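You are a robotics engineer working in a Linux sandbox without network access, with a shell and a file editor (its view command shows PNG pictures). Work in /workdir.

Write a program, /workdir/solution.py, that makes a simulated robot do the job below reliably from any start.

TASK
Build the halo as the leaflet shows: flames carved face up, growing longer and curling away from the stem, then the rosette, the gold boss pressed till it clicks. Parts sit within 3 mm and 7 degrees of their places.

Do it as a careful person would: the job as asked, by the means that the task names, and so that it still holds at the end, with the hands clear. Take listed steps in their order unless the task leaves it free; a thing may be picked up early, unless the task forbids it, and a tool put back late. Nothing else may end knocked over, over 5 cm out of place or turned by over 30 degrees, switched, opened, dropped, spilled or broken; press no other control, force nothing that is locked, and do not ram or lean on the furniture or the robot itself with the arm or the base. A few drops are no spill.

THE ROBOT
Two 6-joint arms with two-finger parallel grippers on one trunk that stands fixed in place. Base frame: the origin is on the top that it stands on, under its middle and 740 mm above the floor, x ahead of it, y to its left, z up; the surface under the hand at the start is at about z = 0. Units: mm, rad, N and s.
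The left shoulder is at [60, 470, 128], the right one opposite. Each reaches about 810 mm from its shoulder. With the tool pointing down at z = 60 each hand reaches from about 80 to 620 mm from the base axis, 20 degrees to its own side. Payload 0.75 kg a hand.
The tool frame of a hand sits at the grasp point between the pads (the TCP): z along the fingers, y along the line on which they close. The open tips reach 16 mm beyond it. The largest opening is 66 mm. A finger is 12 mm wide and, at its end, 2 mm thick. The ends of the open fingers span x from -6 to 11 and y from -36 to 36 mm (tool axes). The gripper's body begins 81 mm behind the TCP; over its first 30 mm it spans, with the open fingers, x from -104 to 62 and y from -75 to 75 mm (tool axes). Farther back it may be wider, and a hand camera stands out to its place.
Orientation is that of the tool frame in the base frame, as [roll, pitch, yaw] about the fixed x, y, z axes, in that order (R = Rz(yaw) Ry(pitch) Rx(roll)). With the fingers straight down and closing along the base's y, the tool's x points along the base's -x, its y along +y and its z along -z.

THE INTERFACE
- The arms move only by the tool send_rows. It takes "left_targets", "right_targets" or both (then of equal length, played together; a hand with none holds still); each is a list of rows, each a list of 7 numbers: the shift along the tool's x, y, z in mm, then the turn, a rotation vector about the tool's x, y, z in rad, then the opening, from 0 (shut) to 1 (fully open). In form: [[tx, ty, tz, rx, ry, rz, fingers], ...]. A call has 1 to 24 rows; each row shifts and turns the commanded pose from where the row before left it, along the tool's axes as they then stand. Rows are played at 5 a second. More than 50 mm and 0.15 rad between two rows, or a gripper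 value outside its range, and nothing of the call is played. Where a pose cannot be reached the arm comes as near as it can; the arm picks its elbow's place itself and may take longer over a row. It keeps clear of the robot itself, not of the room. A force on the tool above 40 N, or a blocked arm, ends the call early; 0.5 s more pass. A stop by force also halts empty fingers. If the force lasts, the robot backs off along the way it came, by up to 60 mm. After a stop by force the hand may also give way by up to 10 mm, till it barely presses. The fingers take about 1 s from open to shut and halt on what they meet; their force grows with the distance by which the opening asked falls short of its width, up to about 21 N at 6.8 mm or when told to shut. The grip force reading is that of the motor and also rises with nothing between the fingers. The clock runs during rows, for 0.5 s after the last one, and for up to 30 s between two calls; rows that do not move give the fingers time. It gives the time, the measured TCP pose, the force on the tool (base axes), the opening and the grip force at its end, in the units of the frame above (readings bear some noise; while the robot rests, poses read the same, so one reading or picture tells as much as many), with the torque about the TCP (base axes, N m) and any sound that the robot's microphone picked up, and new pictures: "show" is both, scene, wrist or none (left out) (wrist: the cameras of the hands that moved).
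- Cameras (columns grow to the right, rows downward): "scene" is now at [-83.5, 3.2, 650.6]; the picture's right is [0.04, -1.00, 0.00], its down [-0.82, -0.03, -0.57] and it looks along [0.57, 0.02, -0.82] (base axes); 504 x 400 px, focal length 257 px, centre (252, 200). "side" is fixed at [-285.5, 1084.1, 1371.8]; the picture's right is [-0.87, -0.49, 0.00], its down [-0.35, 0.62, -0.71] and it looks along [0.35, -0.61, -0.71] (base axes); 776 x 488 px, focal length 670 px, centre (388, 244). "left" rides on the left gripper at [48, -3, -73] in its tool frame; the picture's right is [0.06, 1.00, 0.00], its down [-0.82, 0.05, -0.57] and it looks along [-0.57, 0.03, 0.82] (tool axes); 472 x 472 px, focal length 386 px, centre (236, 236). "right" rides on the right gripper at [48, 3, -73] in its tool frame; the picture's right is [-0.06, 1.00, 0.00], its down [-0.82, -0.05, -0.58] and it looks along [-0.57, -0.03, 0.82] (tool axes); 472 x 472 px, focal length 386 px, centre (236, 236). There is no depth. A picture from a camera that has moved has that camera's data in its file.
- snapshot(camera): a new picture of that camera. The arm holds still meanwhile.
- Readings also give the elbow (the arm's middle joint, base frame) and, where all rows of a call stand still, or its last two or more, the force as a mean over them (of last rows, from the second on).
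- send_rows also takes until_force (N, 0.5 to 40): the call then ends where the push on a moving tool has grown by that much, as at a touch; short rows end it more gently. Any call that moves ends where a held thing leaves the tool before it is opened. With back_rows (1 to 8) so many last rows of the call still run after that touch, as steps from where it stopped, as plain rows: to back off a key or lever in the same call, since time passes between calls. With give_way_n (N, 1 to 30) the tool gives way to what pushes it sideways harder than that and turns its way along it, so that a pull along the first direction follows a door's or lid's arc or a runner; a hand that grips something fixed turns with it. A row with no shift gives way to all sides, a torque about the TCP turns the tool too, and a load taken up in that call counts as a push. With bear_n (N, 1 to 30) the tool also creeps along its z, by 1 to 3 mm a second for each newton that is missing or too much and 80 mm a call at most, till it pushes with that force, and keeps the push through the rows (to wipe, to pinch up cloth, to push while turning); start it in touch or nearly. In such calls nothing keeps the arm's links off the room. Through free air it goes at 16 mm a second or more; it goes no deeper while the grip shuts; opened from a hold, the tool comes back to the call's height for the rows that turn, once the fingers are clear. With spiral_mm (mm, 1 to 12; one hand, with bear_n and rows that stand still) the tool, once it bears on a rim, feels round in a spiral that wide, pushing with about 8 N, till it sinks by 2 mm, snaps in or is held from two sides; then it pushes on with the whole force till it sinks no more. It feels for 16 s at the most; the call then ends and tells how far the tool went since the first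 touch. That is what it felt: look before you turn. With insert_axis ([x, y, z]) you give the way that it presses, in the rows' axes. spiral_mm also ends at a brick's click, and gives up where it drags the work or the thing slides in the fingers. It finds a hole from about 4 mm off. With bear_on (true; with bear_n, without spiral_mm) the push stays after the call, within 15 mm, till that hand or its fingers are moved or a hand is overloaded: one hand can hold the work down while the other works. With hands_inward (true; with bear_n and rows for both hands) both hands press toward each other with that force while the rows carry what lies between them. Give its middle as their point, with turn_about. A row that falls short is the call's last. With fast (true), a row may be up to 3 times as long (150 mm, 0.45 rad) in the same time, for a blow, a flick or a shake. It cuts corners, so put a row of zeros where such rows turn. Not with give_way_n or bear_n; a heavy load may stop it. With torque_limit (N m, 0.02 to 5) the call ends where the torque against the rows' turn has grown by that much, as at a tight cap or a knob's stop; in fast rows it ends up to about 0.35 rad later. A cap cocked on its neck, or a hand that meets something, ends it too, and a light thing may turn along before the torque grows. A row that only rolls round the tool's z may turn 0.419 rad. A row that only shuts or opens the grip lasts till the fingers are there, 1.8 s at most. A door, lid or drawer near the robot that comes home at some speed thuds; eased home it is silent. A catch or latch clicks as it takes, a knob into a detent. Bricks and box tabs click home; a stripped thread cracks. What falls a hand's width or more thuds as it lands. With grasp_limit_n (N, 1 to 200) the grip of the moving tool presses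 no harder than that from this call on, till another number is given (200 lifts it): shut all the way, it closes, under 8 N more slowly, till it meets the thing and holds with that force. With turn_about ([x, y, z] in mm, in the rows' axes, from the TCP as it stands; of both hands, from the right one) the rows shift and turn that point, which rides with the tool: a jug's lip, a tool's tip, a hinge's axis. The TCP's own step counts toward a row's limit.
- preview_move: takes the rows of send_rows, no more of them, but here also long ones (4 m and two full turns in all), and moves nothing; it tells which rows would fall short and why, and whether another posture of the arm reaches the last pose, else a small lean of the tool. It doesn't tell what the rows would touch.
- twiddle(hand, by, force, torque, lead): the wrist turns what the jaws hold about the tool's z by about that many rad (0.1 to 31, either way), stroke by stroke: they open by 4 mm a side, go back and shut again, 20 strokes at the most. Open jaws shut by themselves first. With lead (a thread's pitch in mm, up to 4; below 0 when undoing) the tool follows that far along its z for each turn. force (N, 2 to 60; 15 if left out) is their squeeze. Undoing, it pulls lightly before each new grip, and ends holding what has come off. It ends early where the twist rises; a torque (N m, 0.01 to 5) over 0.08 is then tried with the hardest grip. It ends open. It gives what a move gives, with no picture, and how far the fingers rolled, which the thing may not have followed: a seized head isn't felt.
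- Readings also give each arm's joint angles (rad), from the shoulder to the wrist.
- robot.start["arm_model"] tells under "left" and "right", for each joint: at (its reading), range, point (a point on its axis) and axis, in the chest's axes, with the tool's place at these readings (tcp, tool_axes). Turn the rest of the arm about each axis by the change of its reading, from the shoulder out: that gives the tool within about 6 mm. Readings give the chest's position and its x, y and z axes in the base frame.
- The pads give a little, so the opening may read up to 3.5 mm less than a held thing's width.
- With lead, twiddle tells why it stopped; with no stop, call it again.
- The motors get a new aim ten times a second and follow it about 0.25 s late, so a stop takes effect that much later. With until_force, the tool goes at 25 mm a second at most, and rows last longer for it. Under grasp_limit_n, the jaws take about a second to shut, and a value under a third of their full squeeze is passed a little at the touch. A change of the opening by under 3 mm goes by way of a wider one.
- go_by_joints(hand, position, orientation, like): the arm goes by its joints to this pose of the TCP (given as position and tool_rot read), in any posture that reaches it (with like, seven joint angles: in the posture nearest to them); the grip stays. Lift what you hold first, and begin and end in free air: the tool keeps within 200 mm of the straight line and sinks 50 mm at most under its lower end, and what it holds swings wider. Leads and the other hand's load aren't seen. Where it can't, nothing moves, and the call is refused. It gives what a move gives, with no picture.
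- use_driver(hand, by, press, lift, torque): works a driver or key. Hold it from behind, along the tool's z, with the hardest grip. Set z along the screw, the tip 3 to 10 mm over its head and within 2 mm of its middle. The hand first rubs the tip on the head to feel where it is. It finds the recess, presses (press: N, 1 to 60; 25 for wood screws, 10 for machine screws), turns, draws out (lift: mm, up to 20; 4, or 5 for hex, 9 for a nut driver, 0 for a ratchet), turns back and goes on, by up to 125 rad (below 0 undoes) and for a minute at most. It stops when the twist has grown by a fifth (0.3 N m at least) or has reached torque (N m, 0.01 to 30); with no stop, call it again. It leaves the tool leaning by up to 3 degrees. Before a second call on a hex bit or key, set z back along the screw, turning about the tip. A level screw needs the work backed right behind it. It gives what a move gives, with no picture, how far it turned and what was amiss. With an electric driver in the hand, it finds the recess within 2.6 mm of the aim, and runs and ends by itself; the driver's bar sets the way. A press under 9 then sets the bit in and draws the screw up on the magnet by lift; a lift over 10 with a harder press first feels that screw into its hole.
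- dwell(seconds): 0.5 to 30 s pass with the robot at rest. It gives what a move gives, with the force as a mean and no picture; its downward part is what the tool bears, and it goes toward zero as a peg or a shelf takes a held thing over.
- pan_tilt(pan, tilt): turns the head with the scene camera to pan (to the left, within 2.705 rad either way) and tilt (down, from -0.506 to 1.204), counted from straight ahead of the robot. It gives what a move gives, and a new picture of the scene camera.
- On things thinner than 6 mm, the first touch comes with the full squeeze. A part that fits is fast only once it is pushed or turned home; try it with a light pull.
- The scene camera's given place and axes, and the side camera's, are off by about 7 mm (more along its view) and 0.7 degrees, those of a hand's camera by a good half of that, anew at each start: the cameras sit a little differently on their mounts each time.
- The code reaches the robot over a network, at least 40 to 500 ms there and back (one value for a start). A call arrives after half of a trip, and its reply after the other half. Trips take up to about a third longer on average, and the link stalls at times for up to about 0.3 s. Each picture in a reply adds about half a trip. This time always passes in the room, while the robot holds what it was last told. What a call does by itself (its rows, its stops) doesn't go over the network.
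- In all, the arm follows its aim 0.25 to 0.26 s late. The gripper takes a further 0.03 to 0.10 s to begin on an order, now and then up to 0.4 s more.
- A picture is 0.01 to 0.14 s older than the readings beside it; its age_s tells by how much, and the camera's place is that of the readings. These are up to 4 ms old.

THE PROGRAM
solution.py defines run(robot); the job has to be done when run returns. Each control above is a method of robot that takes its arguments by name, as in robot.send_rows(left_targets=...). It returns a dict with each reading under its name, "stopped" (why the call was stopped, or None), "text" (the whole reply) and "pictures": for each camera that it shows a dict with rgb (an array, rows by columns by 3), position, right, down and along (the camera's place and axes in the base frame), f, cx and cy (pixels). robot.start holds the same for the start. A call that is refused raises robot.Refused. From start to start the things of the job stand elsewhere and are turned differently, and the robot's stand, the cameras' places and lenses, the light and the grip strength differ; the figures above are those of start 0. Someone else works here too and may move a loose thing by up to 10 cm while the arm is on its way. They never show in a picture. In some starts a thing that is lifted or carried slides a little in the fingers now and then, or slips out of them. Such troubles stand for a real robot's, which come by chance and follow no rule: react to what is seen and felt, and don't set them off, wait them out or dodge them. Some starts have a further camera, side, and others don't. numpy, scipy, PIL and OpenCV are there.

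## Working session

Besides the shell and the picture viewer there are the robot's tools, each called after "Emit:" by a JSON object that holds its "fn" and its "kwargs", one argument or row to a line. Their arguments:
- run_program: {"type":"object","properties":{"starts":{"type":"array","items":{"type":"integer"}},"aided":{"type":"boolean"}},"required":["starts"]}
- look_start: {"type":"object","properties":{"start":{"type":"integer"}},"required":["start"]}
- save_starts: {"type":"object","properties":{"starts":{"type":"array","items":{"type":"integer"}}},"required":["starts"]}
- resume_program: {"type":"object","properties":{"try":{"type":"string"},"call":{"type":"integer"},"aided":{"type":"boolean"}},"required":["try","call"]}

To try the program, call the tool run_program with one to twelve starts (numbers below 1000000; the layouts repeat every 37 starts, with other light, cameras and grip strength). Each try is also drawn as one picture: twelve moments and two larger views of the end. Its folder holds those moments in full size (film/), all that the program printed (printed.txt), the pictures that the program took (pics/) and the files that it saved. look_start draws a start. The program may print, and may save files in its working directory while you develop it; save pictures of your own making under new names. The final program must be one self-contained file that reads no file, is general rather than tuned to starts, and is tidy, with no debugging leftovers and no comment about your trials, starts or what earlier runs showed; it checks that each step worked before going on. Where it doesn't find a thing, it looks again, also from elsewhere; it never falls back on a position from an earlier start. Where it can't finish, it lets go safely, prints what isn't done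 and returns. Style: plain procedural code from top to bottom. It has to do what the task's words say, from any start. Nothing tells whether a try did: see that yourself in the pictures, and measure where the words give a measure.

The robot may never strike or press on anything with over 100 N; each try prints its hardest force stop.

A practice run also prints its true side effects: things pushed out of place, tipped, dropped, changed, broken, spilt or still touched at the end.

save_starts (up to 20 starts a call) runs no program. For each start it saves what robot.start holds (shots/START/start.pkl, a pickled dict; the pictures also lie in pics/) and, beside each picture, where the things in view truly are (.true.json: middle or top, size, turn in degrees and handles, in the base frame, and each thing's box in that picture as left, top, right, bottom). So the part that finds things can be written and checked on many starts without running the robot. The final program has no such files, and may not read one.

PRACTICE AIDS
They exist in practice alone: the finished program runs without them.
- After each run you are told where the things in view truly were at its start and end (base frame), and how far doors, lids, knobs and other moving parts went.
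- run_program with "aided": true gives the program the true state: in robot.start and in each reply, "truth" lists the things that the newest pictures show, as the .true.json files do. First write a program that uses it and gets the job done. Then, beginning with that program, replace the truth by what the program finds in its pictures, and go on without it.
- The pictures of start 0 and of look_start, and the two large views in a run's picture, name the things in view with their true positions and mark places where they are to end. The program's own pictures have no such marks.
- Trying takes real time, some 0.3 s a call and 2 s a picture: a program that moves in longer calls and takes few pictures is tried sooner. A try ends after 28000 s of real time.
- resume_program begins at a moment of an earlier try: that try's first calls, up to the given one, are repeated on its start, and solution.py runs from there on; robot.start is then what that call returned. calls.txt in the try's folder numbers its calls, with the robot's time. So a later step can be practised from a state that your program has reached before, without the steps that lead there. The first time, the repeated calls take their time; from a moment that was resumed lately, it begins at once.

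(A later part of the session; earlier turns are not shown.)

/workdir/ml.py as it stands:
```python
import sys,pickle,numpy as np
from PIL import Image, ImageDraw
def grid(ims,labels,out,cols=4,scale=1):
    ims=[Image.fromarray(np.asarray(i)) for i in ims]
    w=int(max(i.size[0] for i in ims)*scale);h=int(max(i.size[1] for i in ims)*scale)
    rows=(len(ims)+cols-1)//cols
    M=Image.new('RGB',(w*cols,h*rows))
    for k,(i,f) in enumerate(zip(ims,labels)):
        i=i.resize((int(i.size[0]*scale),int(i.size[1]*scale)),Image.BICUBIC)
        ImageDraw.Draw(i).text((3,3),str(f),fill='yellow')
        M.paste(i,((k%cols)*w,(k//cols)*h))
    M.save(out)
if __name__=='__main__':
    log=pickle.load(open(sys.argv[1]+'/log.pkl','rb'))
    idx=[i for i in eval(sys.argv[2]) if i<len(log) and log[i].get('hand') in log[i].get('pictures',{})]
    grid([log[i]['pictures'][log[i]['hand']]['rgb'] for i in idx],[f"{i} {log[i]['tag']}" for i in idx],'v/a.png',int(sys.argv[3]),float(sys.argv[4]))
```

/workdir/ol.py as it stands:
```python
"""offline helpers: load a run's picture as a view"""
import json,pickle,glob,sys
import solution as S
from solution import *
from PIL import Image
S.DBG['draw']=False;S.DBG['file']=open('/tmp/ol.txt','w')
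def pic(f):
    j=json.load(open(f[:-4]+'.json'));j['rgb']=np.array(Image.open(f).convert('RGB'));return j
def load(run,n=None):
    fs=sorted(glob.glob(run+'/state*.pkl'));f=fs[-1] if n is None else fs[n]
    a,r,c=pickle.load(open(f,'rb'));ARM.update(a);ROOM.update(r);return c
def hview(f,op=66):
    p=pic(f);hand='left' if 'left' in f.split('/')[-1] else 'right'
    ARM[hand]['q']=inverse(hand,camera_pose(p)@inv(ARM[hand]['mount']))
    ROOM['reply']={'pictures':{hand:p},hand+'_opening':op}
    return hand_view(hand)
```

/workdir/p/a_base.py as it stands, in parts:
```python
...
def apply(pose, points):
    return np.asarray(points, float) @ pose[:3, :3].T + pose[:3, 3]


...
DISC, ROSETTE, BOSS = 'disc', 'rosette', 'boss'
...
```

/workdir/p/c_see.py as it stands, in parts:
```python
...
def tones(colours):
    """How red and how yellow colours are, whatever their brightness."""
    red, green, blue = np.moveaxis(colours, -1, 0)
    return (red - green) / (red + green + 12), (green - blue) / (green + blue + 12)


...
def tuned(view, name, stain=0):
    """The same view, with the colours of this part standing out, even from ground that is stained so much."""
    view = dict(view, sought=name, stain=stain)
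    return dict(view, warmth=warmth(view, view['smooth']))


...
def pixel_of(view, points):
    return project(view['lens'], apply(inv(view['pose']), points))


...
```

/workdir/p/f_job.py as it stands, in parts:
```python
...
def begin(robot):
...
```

```bash
cd /workdir; cat p/f_job.py
```

```text
# ---------------------------------------------------------------- handling

def holds(hand, name):
    return ARM[hand]['hold'] is not None and -6 < opening(hand) - PART[name]['width'] < 7


def pivot(hand):
    """How far the held part has tipped in the fingers."""
    return slant(ARM[hand]['grasp'] @ ARM[hand]['hold'])


def firm(hand, name):
    """Whether the held part sits level in the fingers, with its widest point between the pads."""
    arm = ARM[hand]
    along, _, back = apply(inv(TIP) @ arm['hold'], PART[name]['hinge'])
    return pivot(hand) < 0.18 and back < 2.5 and (along if name in FLAMES else abs(along)) < 4.2


def check_hold(hand, name):
    """Measures how the part sits in the fingers. Tells whether it is there."""
    if not holds(hand, name):
        return False
    (view, hidden), part = background(hand_view(hand), name), PART[name]
    expected = tool(hand) @ ARM[hand]['hold']
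    spread = (3, 3, 2, 0.05, 0.07, 0.08) if name in FLAMES else (3, 2, 1, 0.02, 0.02 if name == BOSS else 0.06, 0.06)
    found = fit(view, part, expected, spread, (16, 12, 8, 5, 3, 2, 2), hidden)
    if not good(found, 0.8):
        rough = slide(view, part, expected, 50, np.arange(-0.2, 0.21, 0.05), hidden=hidden)
        again = fit(view, part, rough, 2 * np.array(spread), (20, 16, 12, 8, 5, 3, 2, 2), hidden)
        found = max(found, again, key=lambda result: result['count'])
    dbg_note('   hold', found['count'], round(found['share'], 2), show6(twist(inv(expected) @ found['pose'])), 'vs grasp', show6(twist(ARM[hand]['grasp'] @ inv(tool(hand)) @ found['pose']))) #dbg
    if good(found, 0.55):
        ARM[hand]['hold'] = inv(tool(hand)) @ found['pose']
    return good(found, 0.55)


def check_tipping(hand, name, before):
    """Measures how the held part has tipped since its hold was this one; it may be half hidden by now."""
    (view, hidden), part = background(hand_view(hand), name), PART[name]
    spread = (0.06, 0.06, 0.06, 0.01, 0.1, 0.02)
    found = fit(view, part, tool(hand) @ before, spread, (16, 12, 8, 5, 3, 2, 2), hidden,
                tool(hand) @ ARM[hand]['hold'], part['hinge'])
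    dbg_note('   tipping', found['count'], round(found['share'], 2), 'vs grasp', show6(twist(ARM[hand]['grasp'] @ inv(tool(hand)) @ found['pose']))) #dbg
    if good(found, 0.7):
        ARM[hand]['hold'] = inv(tool(hand)) @ found['pose']
    return good(found, 0.7)


def let_go(hand, name, room=8, look=False):
    """Opens the fingers by so much more than the part's width and lifts them straight off it."""
    arm = ARM[hand]
    set_grip(hand, min(max(opening(hand) + 2, PART[name]['width']) + room, FULL_OPENING))
    arm['hold'] = None
    above = joints_for(hand, lifted(tool(hand), 18))
    path = line(hand, arm['q'], above, 4) + line(hand, above, joints_for(hand, lifted(tool(hand), 45)), 14)
    drive(hand, path, look=look)


def take(hand, name, grasp):
    """Comes down on a part, looking on the way, and shuts the fingers on it. Tells whether they hold it."""
    arm = ARM[hand]
    say('pick', name, hand, show6(twist(grasp @ DOWN))) #dbg
    arm['grip'] = open_width(name)
    travel(hand, lifted(ROOM['at'][name] @ grasp, 30), look=True, still=3)
    for _ in range(3):
        pose = sight(hand, name)
        if pose is None:
            forget(name)
            return False
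        ROOM['at'][name] = resting(pose)
        pose = frame(pose[:3, 3], resting(pose)[:3, :3])
        if not can_take(hand, name, pose, grasp, -1):
            return False
        error = gap(tool(hand), pose @ grasp)
        if norm(error[:2]) < 6 and norm(error[3:]) < 0.1:
            break
        move(hand, lifted(pose @ grasp, 30), look=True, still=3)
    forget(name)
    if not move(hand, pose @ grasp, 6) or norm(gap(tool(hand) @ TIP, pose @ grasp @ TIP)[:3]) > 6:
        move(hand, lifted(tool(hand), 45))
        return False
    set_grip(hand, 0)
    arm.update(hold=inv(tool(hand)) @ pose, grasp=grasp, part=name)
    if not holds(hand, name):
        let_go(hand, name)
    return holds(hand, name)


def pick(hand, name, grasp):
    """Takes a part and lifts it. Tells whether it is in the fingers and was measured there."""
    if not take(hand, name, grasp):
        return False
    move(hand, lifted(tool(hand), 35), 10, look=True)
    if check_hold(hand, name):
        return True
    put_back(hand)
    ROOM['at'].pop(name, None)
    return False


def put(hand, name, spot):
    """Lays the held part down at a spot; the table levels it. Tells whether it got there."""
    arm = ARM[hand]
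    say('put', name, hand, show6(twist(spot))) #dbg
    if holds(hand, name):
        travel(hand, raised(spot @ arm['grasp']), look=True)
        check_hold(hand, name)
    if not holds(hand, name):
        arm['hold'] = None
        return False
    held = level(spot @ arm['grasp'] @ arm['hold'])
    pose = spot @ inv(held) @ spot @ arm['grasp']
    if not reaches(hand, pose):
        pose, spot = spot @ arm['grasp'], held
    move(hand, pose, 8)
    let_go(hand, name)
    ROOM['at'][name] = spot
    return True


def put_back(hand):
    """Lays what the hand holds down where it was taken from, or on a free spot if it leant on something there."""
    name = ARM[hand]['part']
    spots = [ROOM['last'][name]]
    if spots[0][2, 3] != 0:
        spots = [spot for spot in free_spots(name, spots[0], hand)
                 if can_take(hand, name, spot, ARM[hand]['grasp'])] + spots
    put(hand, name, spots[0])


def fingertip_poses(point):
    """The hands and tool poses that put the shut fingertips on a point, the easiest first."""
    for lean in [(0, 0, 0)] + [way for size in (0.2, 0.4, 0.6) for way in circle(size, 0, 8)]:
        for hand in nearest_hands(point):
            for yaw in (0, 0.8, -0.8, 1.6, -1.6):
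                pose = frame(point, turn(lean)) @ rz(azimuth(hand, point) + yaw) @ DOWN @ inv(TIP)
                if reaches(hand, pose, 2):
                    yield hand, pose


def nudge(name):
    """Drags a part that the fingers cannot get round into the open, with the fingertips on its top."""
    top = apply(ROOM['at'][name], [*PART[name]['centre'][:2], 14])
    steps = [step for step in circle(40, 0, 16) if clear(apply(ROOM['at'][name], PART[name]['footprint']) + step)]
    steps.sort(key=lambda step: -min(room_at((top + step)[:2], name), 60)
               + 0.3 * abs(off_shoulders(top + step) - 360))
    poses = list(fingertip_poses(top))
    for step in steps:
        for hand, pose in poses:
            if reaches(hand, frame(step) @ pose):
                say('nudge', name, hand, step) #dbg
                ARM[hand]['grip'] = 0
                travel(hand, lifted(pose, 15), still=4)
                move(hand, lifted(pose, -8), 4)
                move(hand, lifted(frame(step) @ pose, -8), 4)
                move(hand, lifted(frame(step) @ pose, 35), 6, still=0)
                return forget(name)
    return None


def set_aside(name):
    """Moves a part to a free spot from which it can be fitted later."""
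    goal = place_of(name, ROOM['site']) @ grasps(name)[0]
    hands = [hand for hand in nearest_hands(middle(name)) if name not in FLAMES or reaches(hand, goal)]
    plan = plan_move(name, [spot for hand in hands for spot in free_spots(name, ROOM['at'][name], hand)])
    if plan is None:
        nudge(name)
    elif pick(plan[0], name, plan[1]):
        put(plan[0], name, plan[2])


# ---------------------------------------------------------------- fitting

MOST_BIAS = np.array([4, 4, 5, 0.02, 0.02, 0.02])


def see_halo(hand, name, wide=False):
    """Measures the disc past the part that is being fitted, and updates the places of all that is on it."""
    view, disc, hold = hand_view(hand), ROOM['at'][DISC], ARM[hand]['hold']
    hidden = cover(view, PART[name], place_of(name, disc) if hold is None else tool(hand) @ hold, 13)
    for other in loose():
        hidden |= cover(view, PART[other], ROOM['at'][other], 13)
    model = halo_model([other for other in ROOM['fitted'] if other in FLAMES and other != name])
    starts = [None, slide(view, model, disc, 30, (-0.06, -0.03, 0, 0.03, 0.06), hidden=hidden)] if wide else [None]
    found = max((fit(view, model, disc, (4, 4, 0.4, 0.003, 0.003, 0.05), (12, 8, 6, 4, 3, 2, 2), hidden, start)
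                 for start in starts), key=lambda result: result['count'])
    dbg_note('   halo', found['count'], round(found['share'], 2), show6(twist(inv(disc) @ found['pose'])), show6(twist(found['pose']))) #dbg
    lying = good(found, 0.55) and abs(found['pose'][2, 3]) < 4 and slant(found['pose']) < 0.03
    if lying:
        move_halo(lifted(level(found['pose']), found['pose'][2, 3]))
    return lying


def astray(hand, name, turns):
    """How far the nose of the held part is from where it belongs, in base axes."""
    nose = frame(PART[name]['nose'])
    return gap(tool(hand) @ ARM[hand]['hold'] @ nose, place_of(name, ROOM['at'][DISC], turns) @ nose)


def feel_home(hand, name, turns):
    """Lines the held part up and lets it down under a light load, stirring, for as long as it sinks.

    A push makes the soft arm slide outward, so the aim goes inward with it. Gives how high the part still stands.
    """
    arm, entry, nose = ARM[hand], PART[name]['entry'], frame(PART[name]['nose'])
    inward = rz(azimuth(hand, ROOM['at'][DISC][:3, 3]))[:3, 0] * -0.45
    hold, off, bias, stalls, corrections = arm['hold'], astray(hand, name, turns), np.zeros(6), 0, 0
    hinge = apply(hold, PART[name]['hinge'])
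    for step in range(28):
        height = off[2]
        aloft, inside = height > entry + 1, height < entry - 2.5
        lining_up = step == 0 or (not inside and norm(off[:2]) > (1.1 + 0.1 * corrections if aloft else 2.2))
        push = 0 if lining_up else 2 if aloft else 4.5 if inside else 2.7
        wanted = (entry + 3 if aloft else height + 1) if lining_up else min(height, entry) - push
        goal = lifted(place_of(name, ROOM['at'][DISC], turns), wanted) @ nose
        aim = frame(goal[:3, 3] + bias[:3] + inward * min(push, 2.7), turn(bias[3:]) @ goal[:3, :3])
        aim = aim @ inv(arm['hold'] @ nose)
        if not allowed(hand, joints_for(hand, aim), -4):
            break
        touching = not (lining_up and aloft)
        complete = stir(hand, aim, 1.6, calm=8 * (aloft and touching), look=touching)
        if touching and holds(hand, name):
            if (name == BOSS or not check_tipping(hand, name, hold)) and check_hold(hand, name):
                hold = arm['hold']
            see_halo(hand, name)
        if not holds(hand, name):
            break
        off = astray(hand, name, turns)
        if off[2] > entry + 1:
            gains = [0.5, 0.5, 0.5, 0.3, 0.3, 0.3]
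        else:
            gains = [0.35 * (off[2] > entry - 2.5 and not aloft)] * 2 + [0] * 4
        bias = (bias - (off - [0, 0, wanted, 0, 0, 0]) * gains).clip(-MOST_BIAS, MOST_BIAS)
        dbg_note('   off', step, 'L' if lining_up else 'P', show6(twist(inv(place_of(name, ROOM['at'][DISC], turns) @ nose) @ tool(hand) @ arm['hold'] @ nose)), 'out %.1f' % (off[:3] @ inward / -0.45), 'bias', bias[:3], 'grasp', show6(twist(arm['grasp'] @ arm['hold']))) #dbg
        corrections += lining_up
        stalls = 0 if height - off[2] > 0.7 else stalls + (not lining_up)
        slipping = (pivot(hand) > (0.35 if off[2] < entry - 5 else 0.24)
                    or norm(apply(arm['hold'], PART[name]['hinge']) - hinge) > 5)
        home = off[2] < 1.5 or (name == BOSS and ROOM['clicked'])
        if home or stalls > (1 if off[2] < entry - 8 else 3) or corrections > 12 or slipping or not complete:
            break
    return off[2]


def insert(hand, name, turns):
    """Brings the held part into its slot, or over the peg. Tells whether it is in far enough to be let go."""
    arm, entry = ARM[hand], PART[name]['entry']
    for _ in range(3):
        say('insert', name, hand) #dbg
        above = lifted(place_of(name, ROOM['at'][DISC], turns), entry + 35)
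        travel(hand, raised(above @ arm['grasp']), look=True, still=3)
        if not (check_hold(hand, name) and firm(hand, name) and see_halo(hand, name, wide=True)):
            return False
        pose = place_of(name, ROOM['at'][DISC], turns) @ inv(arm['hold'])
        if not reaches(hand, pose, -3):
            return False
        move(hand, lifted(pose, entry + 8), 8, still=0)
        deep = feel_home(hand, name, turns) < 0.55 * entry
        if deep or (name == BOSS and ROOM['clicked']) or not holds(hand, name):
            return holds(hand, name)
        stalled = tool(hand)
        move(hand, lifted(stalled, 16), 3, look=True)
        if holds(hand, name) and not see_halo(hand, name):
            # The halo has come up with the part, so the part is in.
            say('hooked') #dbg
            move(hand, stalled, 3)
            return True
    return False


def straighten(hand):
    """Uses the flame just fitted as a handle to slide the halo back onto its site."""
    error = gap(ROOM['site'], ROOM['at'][DISC])
    if 4 < norm(error[:2]) + 150 * abs(error[5]) < 40:
        change = level(ROOM['site']) @ inv(level(ROOM['at'][DISC]))
        if allowed(hand, joints_for(hand, change @ tool(hand)), -2):
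            say('straighten', show6(error)) #dbg
            stir(hand, change @ tool(hand), 0.5)
            move_halo(change @ ROOM['at'][DISC])


def press_to_click(hand):
    """Bears down little by little until the boss clicks, then eases off. Much more force would spring it again."""
    arm = ARM[hand]
    start = arm['aim']
    for depth in range(3, 25, 3):
        aim = inverse(hand, lifted(forward(hand, start), -depth))
        complete = send(hand, line(hand, arm['aim'], aim, 1.5), still=3)
        say('bear', depth, ROOM['clicked'], (tool(hand) @ TIP)[:3, 3], ROOM['reply'][hand + '_wrist_force']) #dbg
        if ROOM['clicked'] or not complete or ROOM['reply'][hand + '_wrist_force'][2] > 18:
            break
    send(hand, line(hand, arm['aim'], start, 3))


def press(hand, name, pose, depth):
    """Presses with shut fingers from a pose of the tool, aiming this much lower, and comes up again."""
    ARM[hand]['grip'] = 0
    travel(hand, lifted(pose, 30), look=True, still=5)
    before = ROOM['at'][DISC]
    see_halo(hand, name)
    pose = ROOM['at'][DISC] @ inv(before) @ pose
    move(hand, lifted(pose, 8), 8, still=0)
    if name == BOSS:
        stir(hand, lifted(pose, -2), 1.2, calm=4)
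        if not ROOM['clicked']:
            press_to_click(hand)
    else:
        move(hand, lifted(pose, -depth), 2, still=4)
    say('pressed', name, show6(gap(tool(hand), pose))) #dbg
    move(hand, lifted(pose, 25), 4, still=0)


def seat(hand, name):
    """Presses a part that stands proud, or the boss till it clicks, with the hand above it. Tells if it is home."""
    for depth in (8, 14, 20, None):
        see_halo(hand, name, wide=True)
        height = seating(hand_view(hand), name)
        done = ROOM['clicked'] if name == BOSS else height is not None and height < (1.3 if depth else 2.5)
        if done or height is None or depth is None:
            return done
        above, place = tool(hand), place_of(name, ROOM['at'][DISC])
        if name in FLAMES:
            pose = place @ shift(-7, 0, 16) @ DOWN
        else:
            top = (0, 0, 17) if name == BOSS else (0, 11, 12)
            pose = frame(place[:3, 3]) @ rz(heading(above @ DOWN)) @ frame(top) @ DOWN
        press(hand, name, pose @ inv(TIP), depth)
        ARM[hand]['grip'] = open_width(name)
        move(hand, above, look=True, still=5)


def fit_part(hand, name):
    """Fits the held part, lets go of it and checks it. Tells whether it is home."""
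    ROOM['clicked'] = False
    turns = easiest_turns(hand, name, ARM[hand]['grasp'], ROOM['at'][DISC])
    if not insert(hand, name, turns):
        put_back(hand)
        return False
    if name in FLAMES and astray(hand, name, turns)[2] < 6:
        straighten(hand)
    if name == BOSS and not ROOM['clicked']:
        press_to_click(hand)
    ROOM['last'][name] = tool(hand) @ ARM[hand]['hold']
    let_go(hand, name, 3.5 if name in FLAMES else 5, look=True)
    return seat(hand, name)


def reseat(name):
    """Goes back to a part that is in its place, or nearly, and seats it. Tells whether it is home."""
    poses = [lifted(place_of(name, ROOM['at'][DISC]) @ grasp, 45)
             for grasp in grasps(name)[:1 if name in FLAMES else None]]
    hand, pose = min(((hand, pose) for hand in SIDE for pose in poses),
                     key=lambda plan: strain(*plan) + 10 * (not reaches(*plan)))
    ARM[hand]['grip'] = open_width(name)
    travel(hand, pose, look=True, still=3)
    return seat(hand, name)


# ---------------------------------------------------------------- the job

def set_out_disc():
    """Brings the disc to where both hands reach all its slots, moving aside what lies there."""
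    site = ROOM['site'] = choose_site()
    if site is None:
        return False
    say('site', show6(twist(ROOM['site']))) #dbg
    for _ in range(20):
        if not survey(PART):
            continue
        disc, blockers = ROOM['at'][DISC], in_the_way(DISC, site)
        if norm(gap(disc, site)[:3]) < 15 and workable(disc, 1):
            if study_disc(DISC_VIEWS[1:]):
                ROOM['site'] = level(ROOM['at'][DISC])
                return True
            continue
        if blockers:
            set_aside(blockers[0])
            continue
        turned = [site @ rz(side * k * np.pi / 6) for k in range(1, 7) for side in (1, -1)]
        plan = plan_move(DISC, [site]) or plan_move(DISC, [spot for spot in turned if not in_the_way(DISC, spot)])
        if plan is None:
            return False
        hand, grasp, spot = plan
        if pick(hand, DISC, grasp) and put(hand, DISC, spot):
            pinpoint_halo()
    return False


def slide_halo_back():
    """Slides the halo back to its site by the peg, after clearing the way."""
    disc, site = ROOM['at'][DISC], ROOM['site']
    blockers = [other for pose in (site, frame(gap(disc, site)[:3] / 2) @ site)
                for name in [DISC] + ROOM['fitted'] for other in in_the_way(name, pose)]
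    plan = plan_move(DISC, [site])
    if blockers:
        set_aside(blockers[0])
    elif plan is not None:
        hand, grasp, _ = plan
        say('slide halo', hand) #dbg
        if take(hand, DISC, grasp):
            move(hand, site @ inv(level(tool(hand) @ ARM[hand]['hold'])) @ tool(hand), 5)
            let_go(hand, DISC)
            disc = site
        move_halo(disc)
        pinpoint_halo()


def add(name):
    """Fits one part to the halo, clearing its way and trying again where a step fails."""
    misses = 0
    for attempt in range(14):
        if not survey([name]):
            misses += 1
            if misses == 2:
                return False
            continue
        disc, done = ROOM['at'][DISC], False
        if name in FLAMES and not workable(disc, 0, hands=1):
            slide_halo_back()
            continue
        if norm(gap(disc, ROOM['site'])[:3]) > 25:
            ROOM['site'] = level(disc)
        perched = [other for other in loose() if ROOM['at'][other][2, 3] != 0]
        blockers, plan = perched + in_the_way(name, disc), plan_fitting(name, ROOM['at'][name], disc)
        if norm(gap(ROOM['at'][name], place_of(name, disc))[:2]) < 4 and attempt % 3:
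            forget(name)
            done = reseat(name)
        elif perched and attempt % 2 == 0:
            nudge(perched[0])
        elif blockers or plan is None:
            set_aside((blockers + [name])[0])
        else:
            done = pick(plan[0], name, plan[1]) and fit_part(plan[0], name)
        if done:
            ROOM['fitted'].append(name)
            move_halo(ROOM['at'][DISC])
            return True
    return False


def review():
    """Looks the halo over with both hands, presses down what has risen, and gives the parts that are not home."""
    doubtful = list(ROOM['fitted'])
    for hand in SIDE:
        if doubtful and look_at(hand, ROOM['at'][DISC][:3, 3], 230) is not None and see_halo(hand, BOSS, wide=True):
            heights = {name: seating(hand_view(hand), name) for name in doubtful}
            doubtful = [name for name, height in heights.items() if height is None or height > 2]
    return [name for name in doubtful if not reseat(name)]


def begin(robot):
    ROOM.update(robot=robot, reply=robot.start, at={}, last={}, fitted=[], strays=[], sightings=[], spots=[],
                clicked=False)
    ROOM['head error'] = np.eye(4)
    for hand in SIDE:
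        pose = read_pose(robot.start, hand)
        q = inverse(hand, pose)
        ARM[hand] = dict(aim=q, q=q, grip=FULL_OPENING, hold=None, parked=False, calibration=np.zeros(12),
                         mount=inv(pose) @ camera_pose(robot.start['pictures'][hand]))
    picture = robot.start['pictures']['scene']
    map_table(view_of(picture, camera_pose(picture)))


def build():
    """Builds the halo in the leaflet's order. Gives the parts that are not home."""
    if not (find_disc() and survey(PART) and set_out_disc()):
        return ORDER
    dbg_save('disc set') #dbg
    for name in ORDER:
        if not add(name):
            return ORDER[ORDER.index(name):]
        dbg_save(name + ' done') #dbg
    return review()


def run(robot):
    begin(robot)
    try:
        amiss = build()
    except robot.Refused as refusal:
        print('A move was refused:', refusal)
        amiss = [name for name in ORDER if name not in ROOM['fitted']]
    for hand in SIDE:
        if ARM[hand]['hold'] is not None:
            put_back(hand)
    for hand in SIDE:
        if not ARM[hand]['parked']:
            park(hand)
    print('Not done: ' + ', '.join(amiss) if amiss else 'The halo is built and the boss has clicked.')
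    dbg_end() #dbg
```

```bash
cd /workdir; cat p/dbg.py; cat eS.py; ls runs | tail -30; ls runs/030_start12
```

```text
import pickle, os, time
np.set_printoptions(precision=1,suppress=True,linewidth=170)
DBG=dict(calls=0,log=[],view=None,marks=[],n=0,t0=time.time())
def dbg_note(*a):
    DBG.setdefault('file',open('log.txt','a'));print(*a,file=DBG['file'],flush=True)
def say(*a):
    dbg_note('##',DBG['calls'],*a)
def show6(e): return '[%.1f %.1f %.1f | %.1f %.1f %.1f]'%tuple(np.r_[e[:3],np.degrees(e[3:])])
def dbg_call(hand,r,complete):
    DBG['calls']+=1;dbg_truth(r)
    extra=[l for l in r['text'].split('\n') if not l.split(':')[0] in r and not l.startswith(('left','right','chest','head','time'))]
    dbg_note(DBG['calls'],hand[0],'t%.0f'%r['time'],(tool(hand)@TIP)[:3,3],'F',r[hand+'_wrist_force'],'op',r[hand+'_opening'],'P' if r.get('pictures') else '','STOP? HEARD '+str(r['heard']) if r.get('heard') else '','' if complete else 'STOP '+str(r['stopped']),' '.join(extra)[:300])
def dbg_miss(hand,end,run=np.zeros(6)):
    A=ARM[hand];dbg_note('    miss',show6(gap(tool(hand)@TIP,tool_at(hand,end)@TIP)),'dq',1000*(A['q']-end),'lead',1000*(A['aim']-A['q']),'run',(1000*run).astype(int))
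    if 0: open('slack.txt','a').write(' '.join(map(str,[SIDE[hand],int(A['hold'] is not None),*A['q'],*A['aim'],*end,*run]))+'\n')
def dbg_flush():
    v=DBG['view']
    if v is None or not DBG.get('draw',True): return
    o=cv2.resize(v['image'].astype(np.uint8),None,fx=1.5,fy=1.5,interpolation=cv2.INTER_CUBIC)
    for P,A in DBG['marks']:
        for p,a in zip((P+.5)*1.5-.5,A): cv2.circle(o,(int(round(p[0])),int(round(p[1]))),1,(0,255,255) if a else (255,0,255),-1)
    cv2.imwrite('v%03d.jpg'%DBG['n'],o[...,::-1])
def dbg_fit(v,P,A):
    if DBG['view'] is None or v['image'] is not DBG['view']['image']: DBG.update(view=v,marks=[],n=DBG['calls'])
    DBG['marks'].append((P,A));dbg_flush()
def dbg_save(tag=''):
    pickle.dump((ARM,{k:v for k,v in ROOM.items() if k not in('robot','reply')},DBG['calls']),open('state%03d.pkl'%DBG['calls'],'wb'));say('saved',tag)
def dbg_load(robot,f):
    a,r,DBG['calls']=pickle.load(open(f,'rb'));ARM.update(a);ROOM.update(r,robot=robot,reply=robot.start)
def dbg_other(t):
    DBG['calls']+=1;dbg_note(DBG['calls'],t)
TNAME={'halo disc':DISC,'lotus rosette':ROSETTE,'gold boss':BOSS}
def dbg_pose(t):
    n=TNAME.get(t['name'],t['name']);a=np.radians(t['yaw'])
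    if n==DISC: T=flat(*t['centre'][:2],a+np.pi/2)@shift(26,0,0)
    elif n not in FLAMES: T=flat(*t['centre'][:2],a)
    else: P=PART[n]['solids'][0][0];T=flat(*t['centre'][:2],a)@frame(-(P.min(0)+P.max(0))/2)
    return lifted(T,t['foot_top_z'][0])
def dbg_truth(r):
    for t in r.get('truth',[]): DBG.setdefault('truth',{})[TNAME.get(t['name'],t['name'])]=t
def dbg_tell(name):
    t=DBG.get('truth',{}).get(name)
    return t and (t['centre'],t['yaw'],'tilt',t['tilt'],t['foot_top_z'])
def dbg_end():
    dbg_truth(ROOM['robot'].snapshot(camera='scene'));T=DBG.get('truth',{})
    if DISC in T:
        for n in ORDER:
            if n in T:
                e=twist(inv(place_of(n,dbg_pose(T[DISC])))@dbg_pose(T[n]))
                if n not in FLAMES: e[5]=(e[5]+np.pi/8)%(np.pi/4)-np.pi/8
                say('TRUE',n,show6(e),'tilt',T[n]['tilt'],T[n]['foot_top_z'])
    say('END real %.0f s cpu %.0f s'%(time.time()-DBG['t0'],time.process_time()))
# stress test: every part is let go once on its way to the halo
_send,_insert,_add=send,insert,add
RNG=np.random.default_rng(int.from_bytes(os.urandom(3),'big'))
DROPPED=set()
def send(hand, aims, still=2, look=False, **o):
    arm=ARM[hand]
    if not (DBG.get('drop') and arm['hold'] is not None and len(aims)>5): return _send(hand,aims,still,look,**o)
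    DBG['drop']=False;name=arm['part']
    near=[k for k,q in enumerate(aims[:-4]) if norm(forward(hand,q)[:2,3]-ROOM['at'][DISC][:2,3])<170] or [len(aims)-5]
    k=max(RNG.choice(near)-1,0)
    poses=[forward(hand,q) for q in [arm['aim'],*aims]]
    steps=[twist(inv(a)@b).tolist() for a,b in zip(poses,poses[1:])]+[[0.]*6]*2
    rows=[s+[0. if i<k else (PART[name]['width']+3)/66] for i,s in enumerate(steps)]+[[0.]*7]*4
    arm['aim']=aims[-1]
    while rows:
        r=ROOM['robot'].send_rows(**{hand+'_targets':rows[:24]},show='none');rows=rows[24:];note(hand,r);dbg_call(hand,r,not r['stopped'])
        if r['stopped']: arm['aim']=arm['q'];_send(hand,[],5);break
    say('DROP',name,forward(hand,aims[k])[:3,3]);DBG['tell']=name
    return False
_head_view=head_view
def head_view():
    v=_head_view()
    if DBG.get('tell'):
        n=DBG.pop('tell');t=dbg_tell(n);say('LANDED',n,t,'r=%.0f'%norm(np.array(t[0][:2])-ROOM['at'][DISC][:2,3]));dbg_save('landed')
    return v
def insert(hand,name,turns):
    if name not in DROPPED: DROPPED.add(name);DBG['drop']=True
    return _insert(hand,name,turns)
def add(name):
    ok=_add(name);say('RESULT',name,ok,dbg_tell(name))
    if not ok:
        DBG['fails']=DBG.get('fails',0)+1
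        ROOM['last'].pop(name,None)
    return ok or DBG['fails']<2
028_start12
028_start13
028_start14
028_start15
028_start2
028_start3
028_start4
028_start7
028_start8
028_start9
029_start16
029_start17
029_start18
029_start19
029_start20
029_start21
029_start22
029_start23
030_start12
030_start14
030_start18
030_start20
030_start21
030_start25
030_start26
030_start27
030_start28
030_start29
030_start3
030_start30
calls.txt
film
film.png
log.txt
pics
printed.txt
solution.py
state092.pkl
state111.pkl
state140.pkl
state160.pkl
state182.pkl
state197.pkl
state221.pkl
state238.pkl
state273.pkl
state306.pkl
state333.pkl
state356.pkl
v006.jpg
v007.jpg
v008.jpg
v010.jpg
v011.jpg
v014.jpg
v015.jpg
v016.jpg
v018.jpg
v019.jpg
v025.jpg
v026.jpg
v027.jpg
v028.jpg
v031.jpg
v032.jpg
v033.jpg
v034.jpg
v035.jpg
v036.jpg
v041.jpg
v044.jpg
v046.jpg
v053.jpg
v056.jpg
v057.jpg
v064.jpg
v067.jpg
v068.jpg
v072.jpg
v078.jpg
v079.jpg
v081.jpg
v082.jpg
v085.jpg
v086.jpg
v088.jpg
v089.jpg
v095.jpg
v098.jpg
v099.jpg
v102.jpg
v103.jpg
v104.jpg
v105.jpg
v106.jpg
v107.jpg
v108.jpg
v109.jpg
v111.jpg
v115.jpg
v118.jpg
v119.jpg
v123.jpg
v124.jpg
v125.jpg
v126.jpg
v127.jpg
v128.jpg
v129.jpg
v130.jpg
v131.jpg
v132.jpg
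v133.jpg
v134.jpg
v135.jpg
v136.jpg
v137.jpg
v140.jpg
v144.jpg
v147.jpg
v148.jpg
v153.jpg
v154.jpg
v155.jpg
v156.jpg
v157.jpg
v160.jpg
v164.jpg
v167.jpg
v168.jpg
v171.jpg
v172.jpg
v173.jpg
v174.jpg
v175.jpg
v176.jpg
v177.jpg
v178.jpg
v179.jpg
v182.jpg
v186.jpg
v189.jpg
v190.jpg
v193.jpg
v194.jpg
v195.jpg
v197.jpg
v202.jpg
v205.jpg
v207.jpg
v211.jpg
v212.jpg
v215.jpg
v216.jpg
v217.jpg
v218.jpg
v221.jpg
v225.jpg
v228.jpg
v229.jpg
v233.jpg
v234.jpg
v235.jpg
v238.jpg
v242.jpg
v245.jpg
v247.jpg
v250.jpg
v252.jpg
v253.jpg
v254.jpg
v255.jpg
v256.jpg
v257.jpg
v258.jpg
v259.jpg
v260.jpg
v261.jpg
v262.jpg
v263.jpg
v264.jpg
v265.jpg
v266.jpg
v268.jpg
v269.jpg
v273.jpg
v278.jpg
v284.jpg
v287.jpg
v289.jpg
v293.jpg
v294.jpg
v295.jpg
v296.jpg
v297.jpg
v298.jpg
v299.jpg
v300.jpg
v301.jpg
v302.jpg
v303.jpg
v306.jpg
v311.jpg
v314.jpg
v315.jpg
v319.jpg
v320.jpg
v321.jpg
v322.jpg
v323.jpg
v324.jpg
v325.jpg
v326.jpg
v327.jpg
v328.jpg
v329.jpg
v330.jpg
v331.jpg
v333.jpg
v337.jpg
v340.jpg
v341.jpg
v345.jpg
v346.jpg
v347.jpg
v348.jpg
v349.jpg
v350.jpg
v351.jpg
v356.jpg
v357.jpg
v360.jpg
v363.jpg
```

View /workdir/runs/030_start12/film.png

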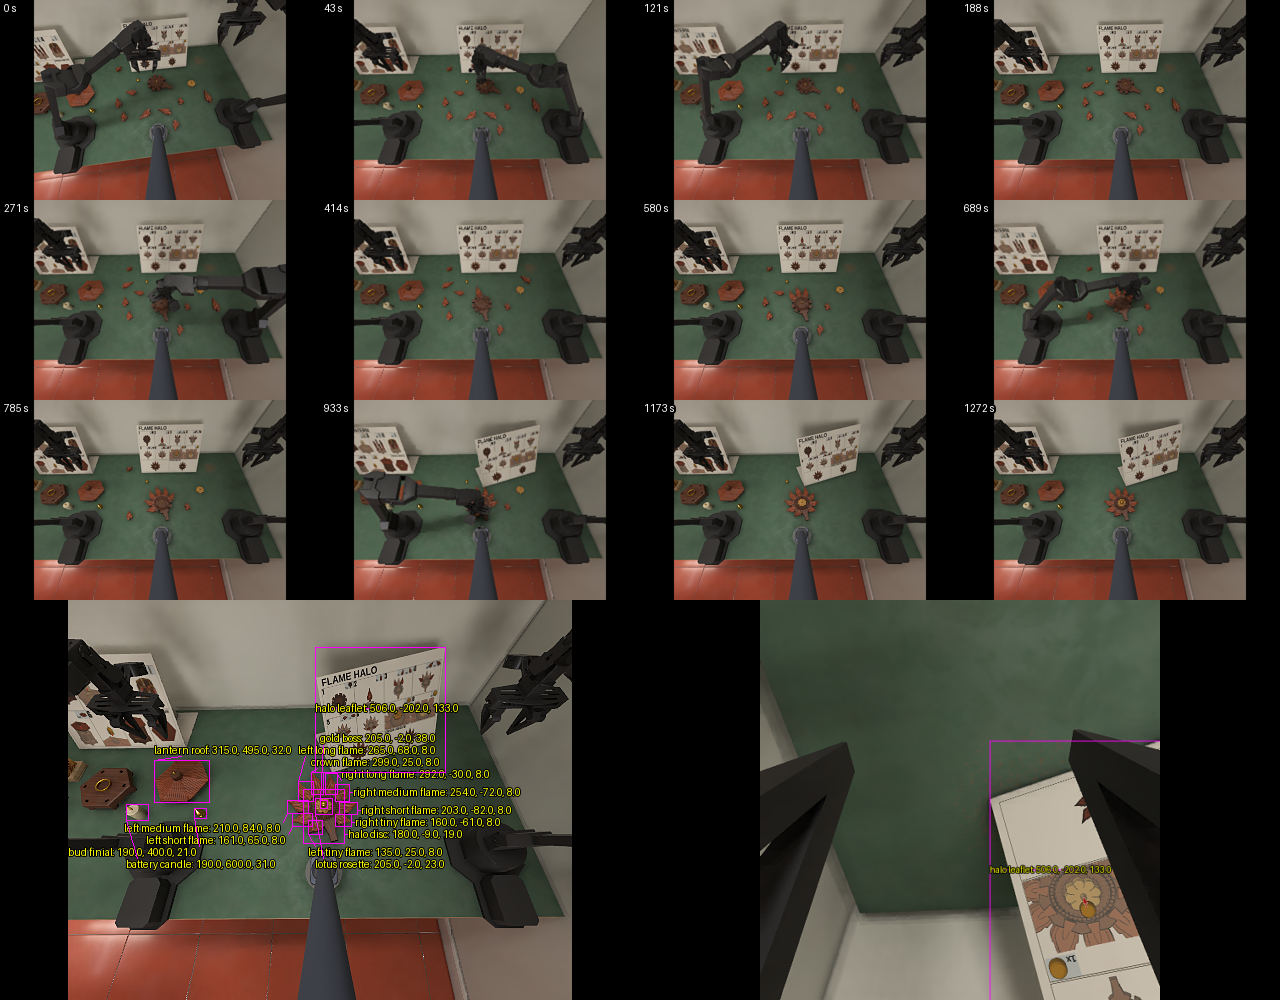

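```bash
cd /workdir; cat mm.py; python3 mm.py 3 1 runs/030_start26/pics/038_right.png runs/030_start26/pics/041_right.png runs/030_start26/pics/042_right.png; ls runs/030_start28/pics | head -80; grep -n "like rosette" runs/030_start28/log.txt | head; cat runs/030_start12/printed.txt | tail -20
```

```text
import sys,glob
from ml import grid
from PIL import Image
import numpy as np
fs=[f for a in sys.argv[3:] for f in sorted(glob.glob(a))]
grid([np.array(Image.open(f).convert('RGB').resize((472,int(472*Image.open(f).size[1]/Image.open(f).size[0])),Image.LANCZOS)) for f in fs],[f.split('/')[-1] for f in fs],'v/a.png',int(sys.argv[1]),float(sys.argv[2]))
000_left.json
000_left.png
000_right.json
000_right.png
000_scene.json
000_scene.png
000_side.json
000_side.png
004_scene.json
004_scene.png
005_scene.json
005_scene.png
007_right.json
007_right.png
009_right.json
009_right.png
011_right.json
011_right.png
015_right.json
015_right.png
016_right.json
016_right.png
021_left.json
021_left.png
023_left.json
023_left.png
025_left.json
025_left.png
029_left.json
029_left.png
030_left.json
030_left.png
035_scene.json
035_scene.png
036_scene.json
036_scene.png
038_right.json
038_right.png
039_right.json
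039_right.png
041_right.json
041_right.png
042_right.json
042_right.png
046_left.json
046_left.png
048_left.json
048_left.png
049_left.json
049_left.png
050_left.json
050_left.png
052_left.json
052_left.png
053_left.json
053_left.png
057_right.json
057_right.png
059_right.json
059_right.png
062_left.json
062_left.png
066_right.json
066_right.png
067_right.json
067_right.png
069_right.json
069_right.png
070_right.json
070_right.png
071_right.json
071_right.png
073_right.json
073_right.png
074_right.json
074_right.png
075_right.json
075_right.png
077_right.json
077_right.png
162:   like rosette 0.72 0.55 82 [ 213.1 -178.5  -13.1]
184:   like rosette 0.7 0.63 169 [ 210.3 -179.    -1.3]
202:   like rosette 0.69 0.7 175 [ 211.6 -179.7   -1.1]
The halo is built and the boss has clicked.
```

View /workdir/v/a.png

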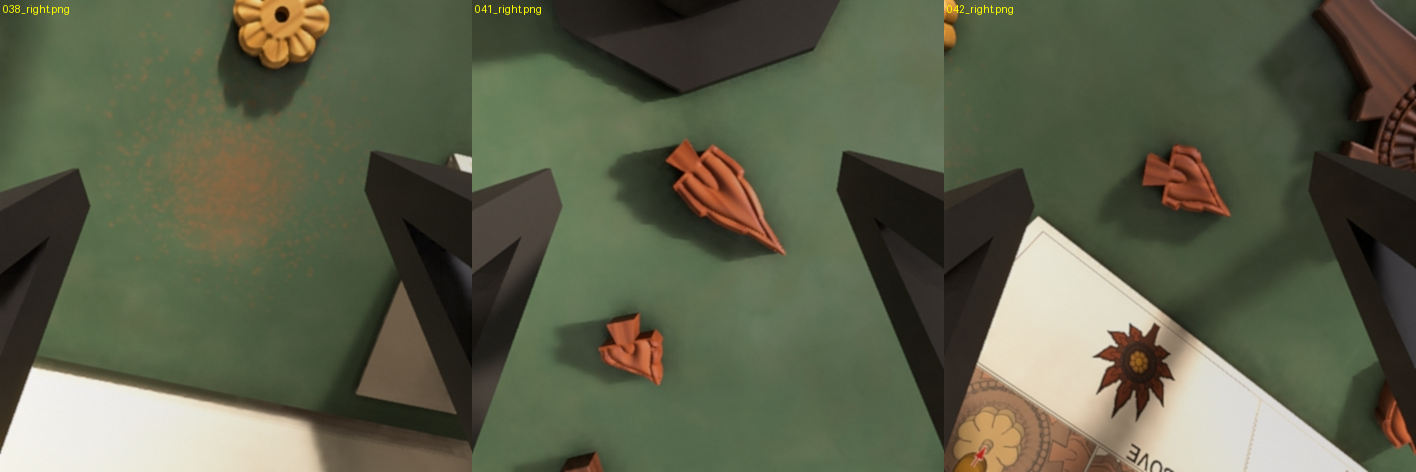

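```bash
cd /workdir; grep -n "like rosette\|found rosette\|sight rosette\|made out\|sweep" runs/030_start26/log.txt | cut -c1-200 | head -30; echo; grep -n "like rosette\|found rosette\|sight rosette\|made out\|sweep" runs/030_start28/log.txt | cut -c1-200| head; tail -3 runs/030_start26/printed.txt runs/030_start28/printed.txt
```

```text
67:   like rosette 0.76 0.33 50 [ 415.4 -335.1   -4.3]
136:## 35 sweep [256.1 -49.8   7. ] [('rosette', ([415.0, -328.0, 7.0], 139.0, 'tilt', 0, [0.0, 13.0]))]
142:## 38 sweep [ 514.  -331.6    7. ] [('rosette', ([415.0, -328.0, 7.0], 139.0, 'tilt', 0, [0.0, 13.0]))]
148:## 39 sweep [ 420.5 -330.6    7. ] [('rosette', ([415.0, -328.0, 7.0], 139.0, 'tilt', 0, [0.0, 13.0]))]
151:   like rosette 0.76 0.34 51 [ 415.5 -334.9   -6.4]
160:## 40 sweep [195.7 452.9   7. ] [('rosette', ([415.0, -328.0, 7.0], 139.0, 'tilt', 0, [0.0, 13.0]))]
170:## 43 sweep [ 150. -400.    7.] [('rosette', ([415.0, -328.0, 7.0], 139.0, 'tilt', 0, [0.0, 13.0]))]
176:## 46 sweep [ 320. -400.    7.] [('rosette', ([415.0, -328.0, 7.0], 139.0, 'tilt', 0, [0.0, 13.0]))]
179:   like rosette 0.69 0.63 161 [ 411.8 -332.7   -2.8]
187:## 47 sweep [ 490. -400.    7.] [('rosette', ([415.0, -328.0, 7.0], 139.0, 'tilt', 0, [0.0, 13.0]))]
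190:   like rosette 0.9 0.67 149 [ 411.7 -335.4   -3.4]
198:## 48 sweep [ 150. -240.    7.] [('rosette', ([415.0, -328.0, 7.0], 139.0, 'tilt', 0, [0.0, 13.0]))]
201:## 49 sweep [ 320. -240.    7.] [('rosette', ([415.0, -328.0, 7.0], 139.0, 'tilt', 0, [0.0, 13.0]))]
204:## 50 sweep [ 490. -240.    7.] [('rosette', ([415.0, -328.0, 7.0], 139.0, 'tilt', 0, [0.0, 13.0]))]
207:## 51 sweep [150. -80.   7.] [('rosette', ([415.0, -328.0, 7.0], 139.0, 'tilt', 0, [0.0, 13.0]))]
210:## 52 sweep [320. -80.   7.] [('rosette', ([415.0, -328.0, 7.0], 139.0, 'tilt', 0, [0.0, 13.0]))]
213:## 53 sweep [490. -80.   7.] [('rosette', ([415.0, -328.0, 7.0], 139.0, 'tilt', 0, [0.0, 13.0]))]
216:## 54 sweep [150.  80.   7.] [('rosette', ([415.0, -328.0, 7.0], 139.0, 'tilt', 0, [0.0, 13.0]))]
222:## 57 sweep [320.  80.   7.] [('rosette', ([415.0, -328.0, 7.0], 139.0, 'tilt', 0, [0.0, 13.0]))]
225:## 58 sweep [490.  80.   7.] [('rosette', ([415.0, -328.0, 7.0], 139.0, 'tilt', 0, [0.0, 13.0]))]
228:## 59 sweep [150. 240.   7.] [('rosette', ([415.0, -328.0, 7.0], 139.0, 'tilt', 0, [0.0, 13.0]))]
231:## 60 sweep [320. 240.   7.] [('rosette', ([415.0, -328.0, 7.0], 139.0, 'tilt', 0, [0.0, 13.0]))]
234:## 61 sweep [490. 240.   7.] [('rosette', ([415.0, -328.0, 7.0], 139.0, 'tilt', 0, [0.0, 13.0]))]
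237:## 62 sweep [150. 400.   7.] [('rosette', ([415.0, -328.0, 7.0], 139.0, 'tilt', 0, [0.0, 13.0]))]
244:## 63 sweep [320. 400.   7.] [('rosette', ([415.0, -328.0, 7.0], 139.0, 'tilt', 0, [0.0, 13.0]))]
247:## 64 sweep [490. 400.   7.] [('rosette', ([415.0, -328.0, 7.0], 139.0, 'tilt', 0, [0.0, 13.0]))]

136:## 36 sweep [317.2  -5.4   7. ] [('rosette', ([207.0, -178.0, 7.0], -52.0, 'tilt', 0, [0.0, 13.0]))]
142:## 39 sweep [ 561.1 -328.1    7. ] [('rosette', ([207.0, -178.0, 7.0], -52.0, 'tilt', 0, [0.0, 13.0]))]
146:## 40 sweep [250.2 444.9   7. ] [('rosette', ([207.0, -178.0, 7.0], -52.0, 'tilt', 0, [0.0, 13.0]))]
156:## 43 sweep [ 219.7 -179.3    7. ] [('rosette', ([207.0, -178.0, 7.0], -52.0, 'tilt', 0, [0.0, 13.0]))]
162:   like rosette 0.72 0.55 82 [ 213.1 -178.5  -13.1]
168:## 46 sweep [ 150. -400.    7.] [('rosette', ([207.0, -178.0, 7.0], -52.0, 'tilt', 0, [0.0, 13.0]))]
171:## 47 sweep [ 320. -400.    7.] [('rosette', ([207.0, -178.0, 7.0], -52.0, 'tilt', 0, [0.0, 13.0]))]
174:## 48 sweep [ 490. -400.    7.] [('rosette', ([207.0, -178.0, 7.0], -52.0, 'tilt', 0, [0.0, 13.0]))]
178:## 49 sweep [ 150. -240.    7.] [('rosette', ([207.0, -178.0, 7.0], -52.0, 'tilt', 0, [0.0, 13.0]))]
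184:   like rosette 0.7 0.63 169 [ 210.3 -179.    -1.3]tail: option used in invalid context -- 3
```

```bash
cd /workdir; cat > /tmp/a.py <<'E'
from ol import *
from ml import grid
ims=[];labs=[]
for run,P in (('runs/030_start26',(415,-328,7)),('runs/030_start28',(207,-178,7))):
    class R: pass
    r=R();r.start=pickle.load(open('shots/%s/start.pkl'%run.split('start')[1],'rb'));begin(r)
    n=0
    for f in sorted(glob.glob(run+'/pics/*_right.png'))[1:]:
        v=hview(f);px=pixel_of(v,np.array(P,float))
        if 70<px[0]<400 and 70<px[1]<400 and apply(inv(v['pose']),P)[2]>50 and not v['hidden'][int(px[1]),int(px[0])]:
            x,y=int(px[0]),int(px[1]);sl=np.s_[max(0,y-90):y+90,max(0,x-90):x+90]
            red,yel=tones(v['smooth'])
            print(f,px,v['table'])
            def g(a): return cv2.resize(cv2.applyColorMap((a[sl]*600).clip(0,255).astype(np.uint8),cv2.COLORMAP_JET)[...,::-1],(300,300))
            ims+=[cv2.resize(v['image'][sl].astype(np.uint8),(300,300)),g(red-v['table'][0]),g(yel-v['table'][1]),g(tuned(v,ROSETTE)['warmth'])];labs+=[f[-13:],'red','yel','ros']
            n+=1
            if n==2: break
grid(ims,labs,'v/a.png',4,1)
E
python3 /tmp/a.py
```

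```text
runs/030_start26/pics/039_right.png [239.  172.8] (np.float32(-0.08794834), np.float32(0.16045521))
runs/030_start26/pics/059_right.png [238.2 173.7] (np.float32(-0.08822674), np.float32(0.16109174))
runs/030_start28/pics/041_right.png [252.1 172.8] (np.float32(-0.088892795), np.float32(0.15534396))
runs/030_start28/pics/066_right.png [252.8 170.5] (np.float32(-0.08939068), np.float32(0.15564278))
```

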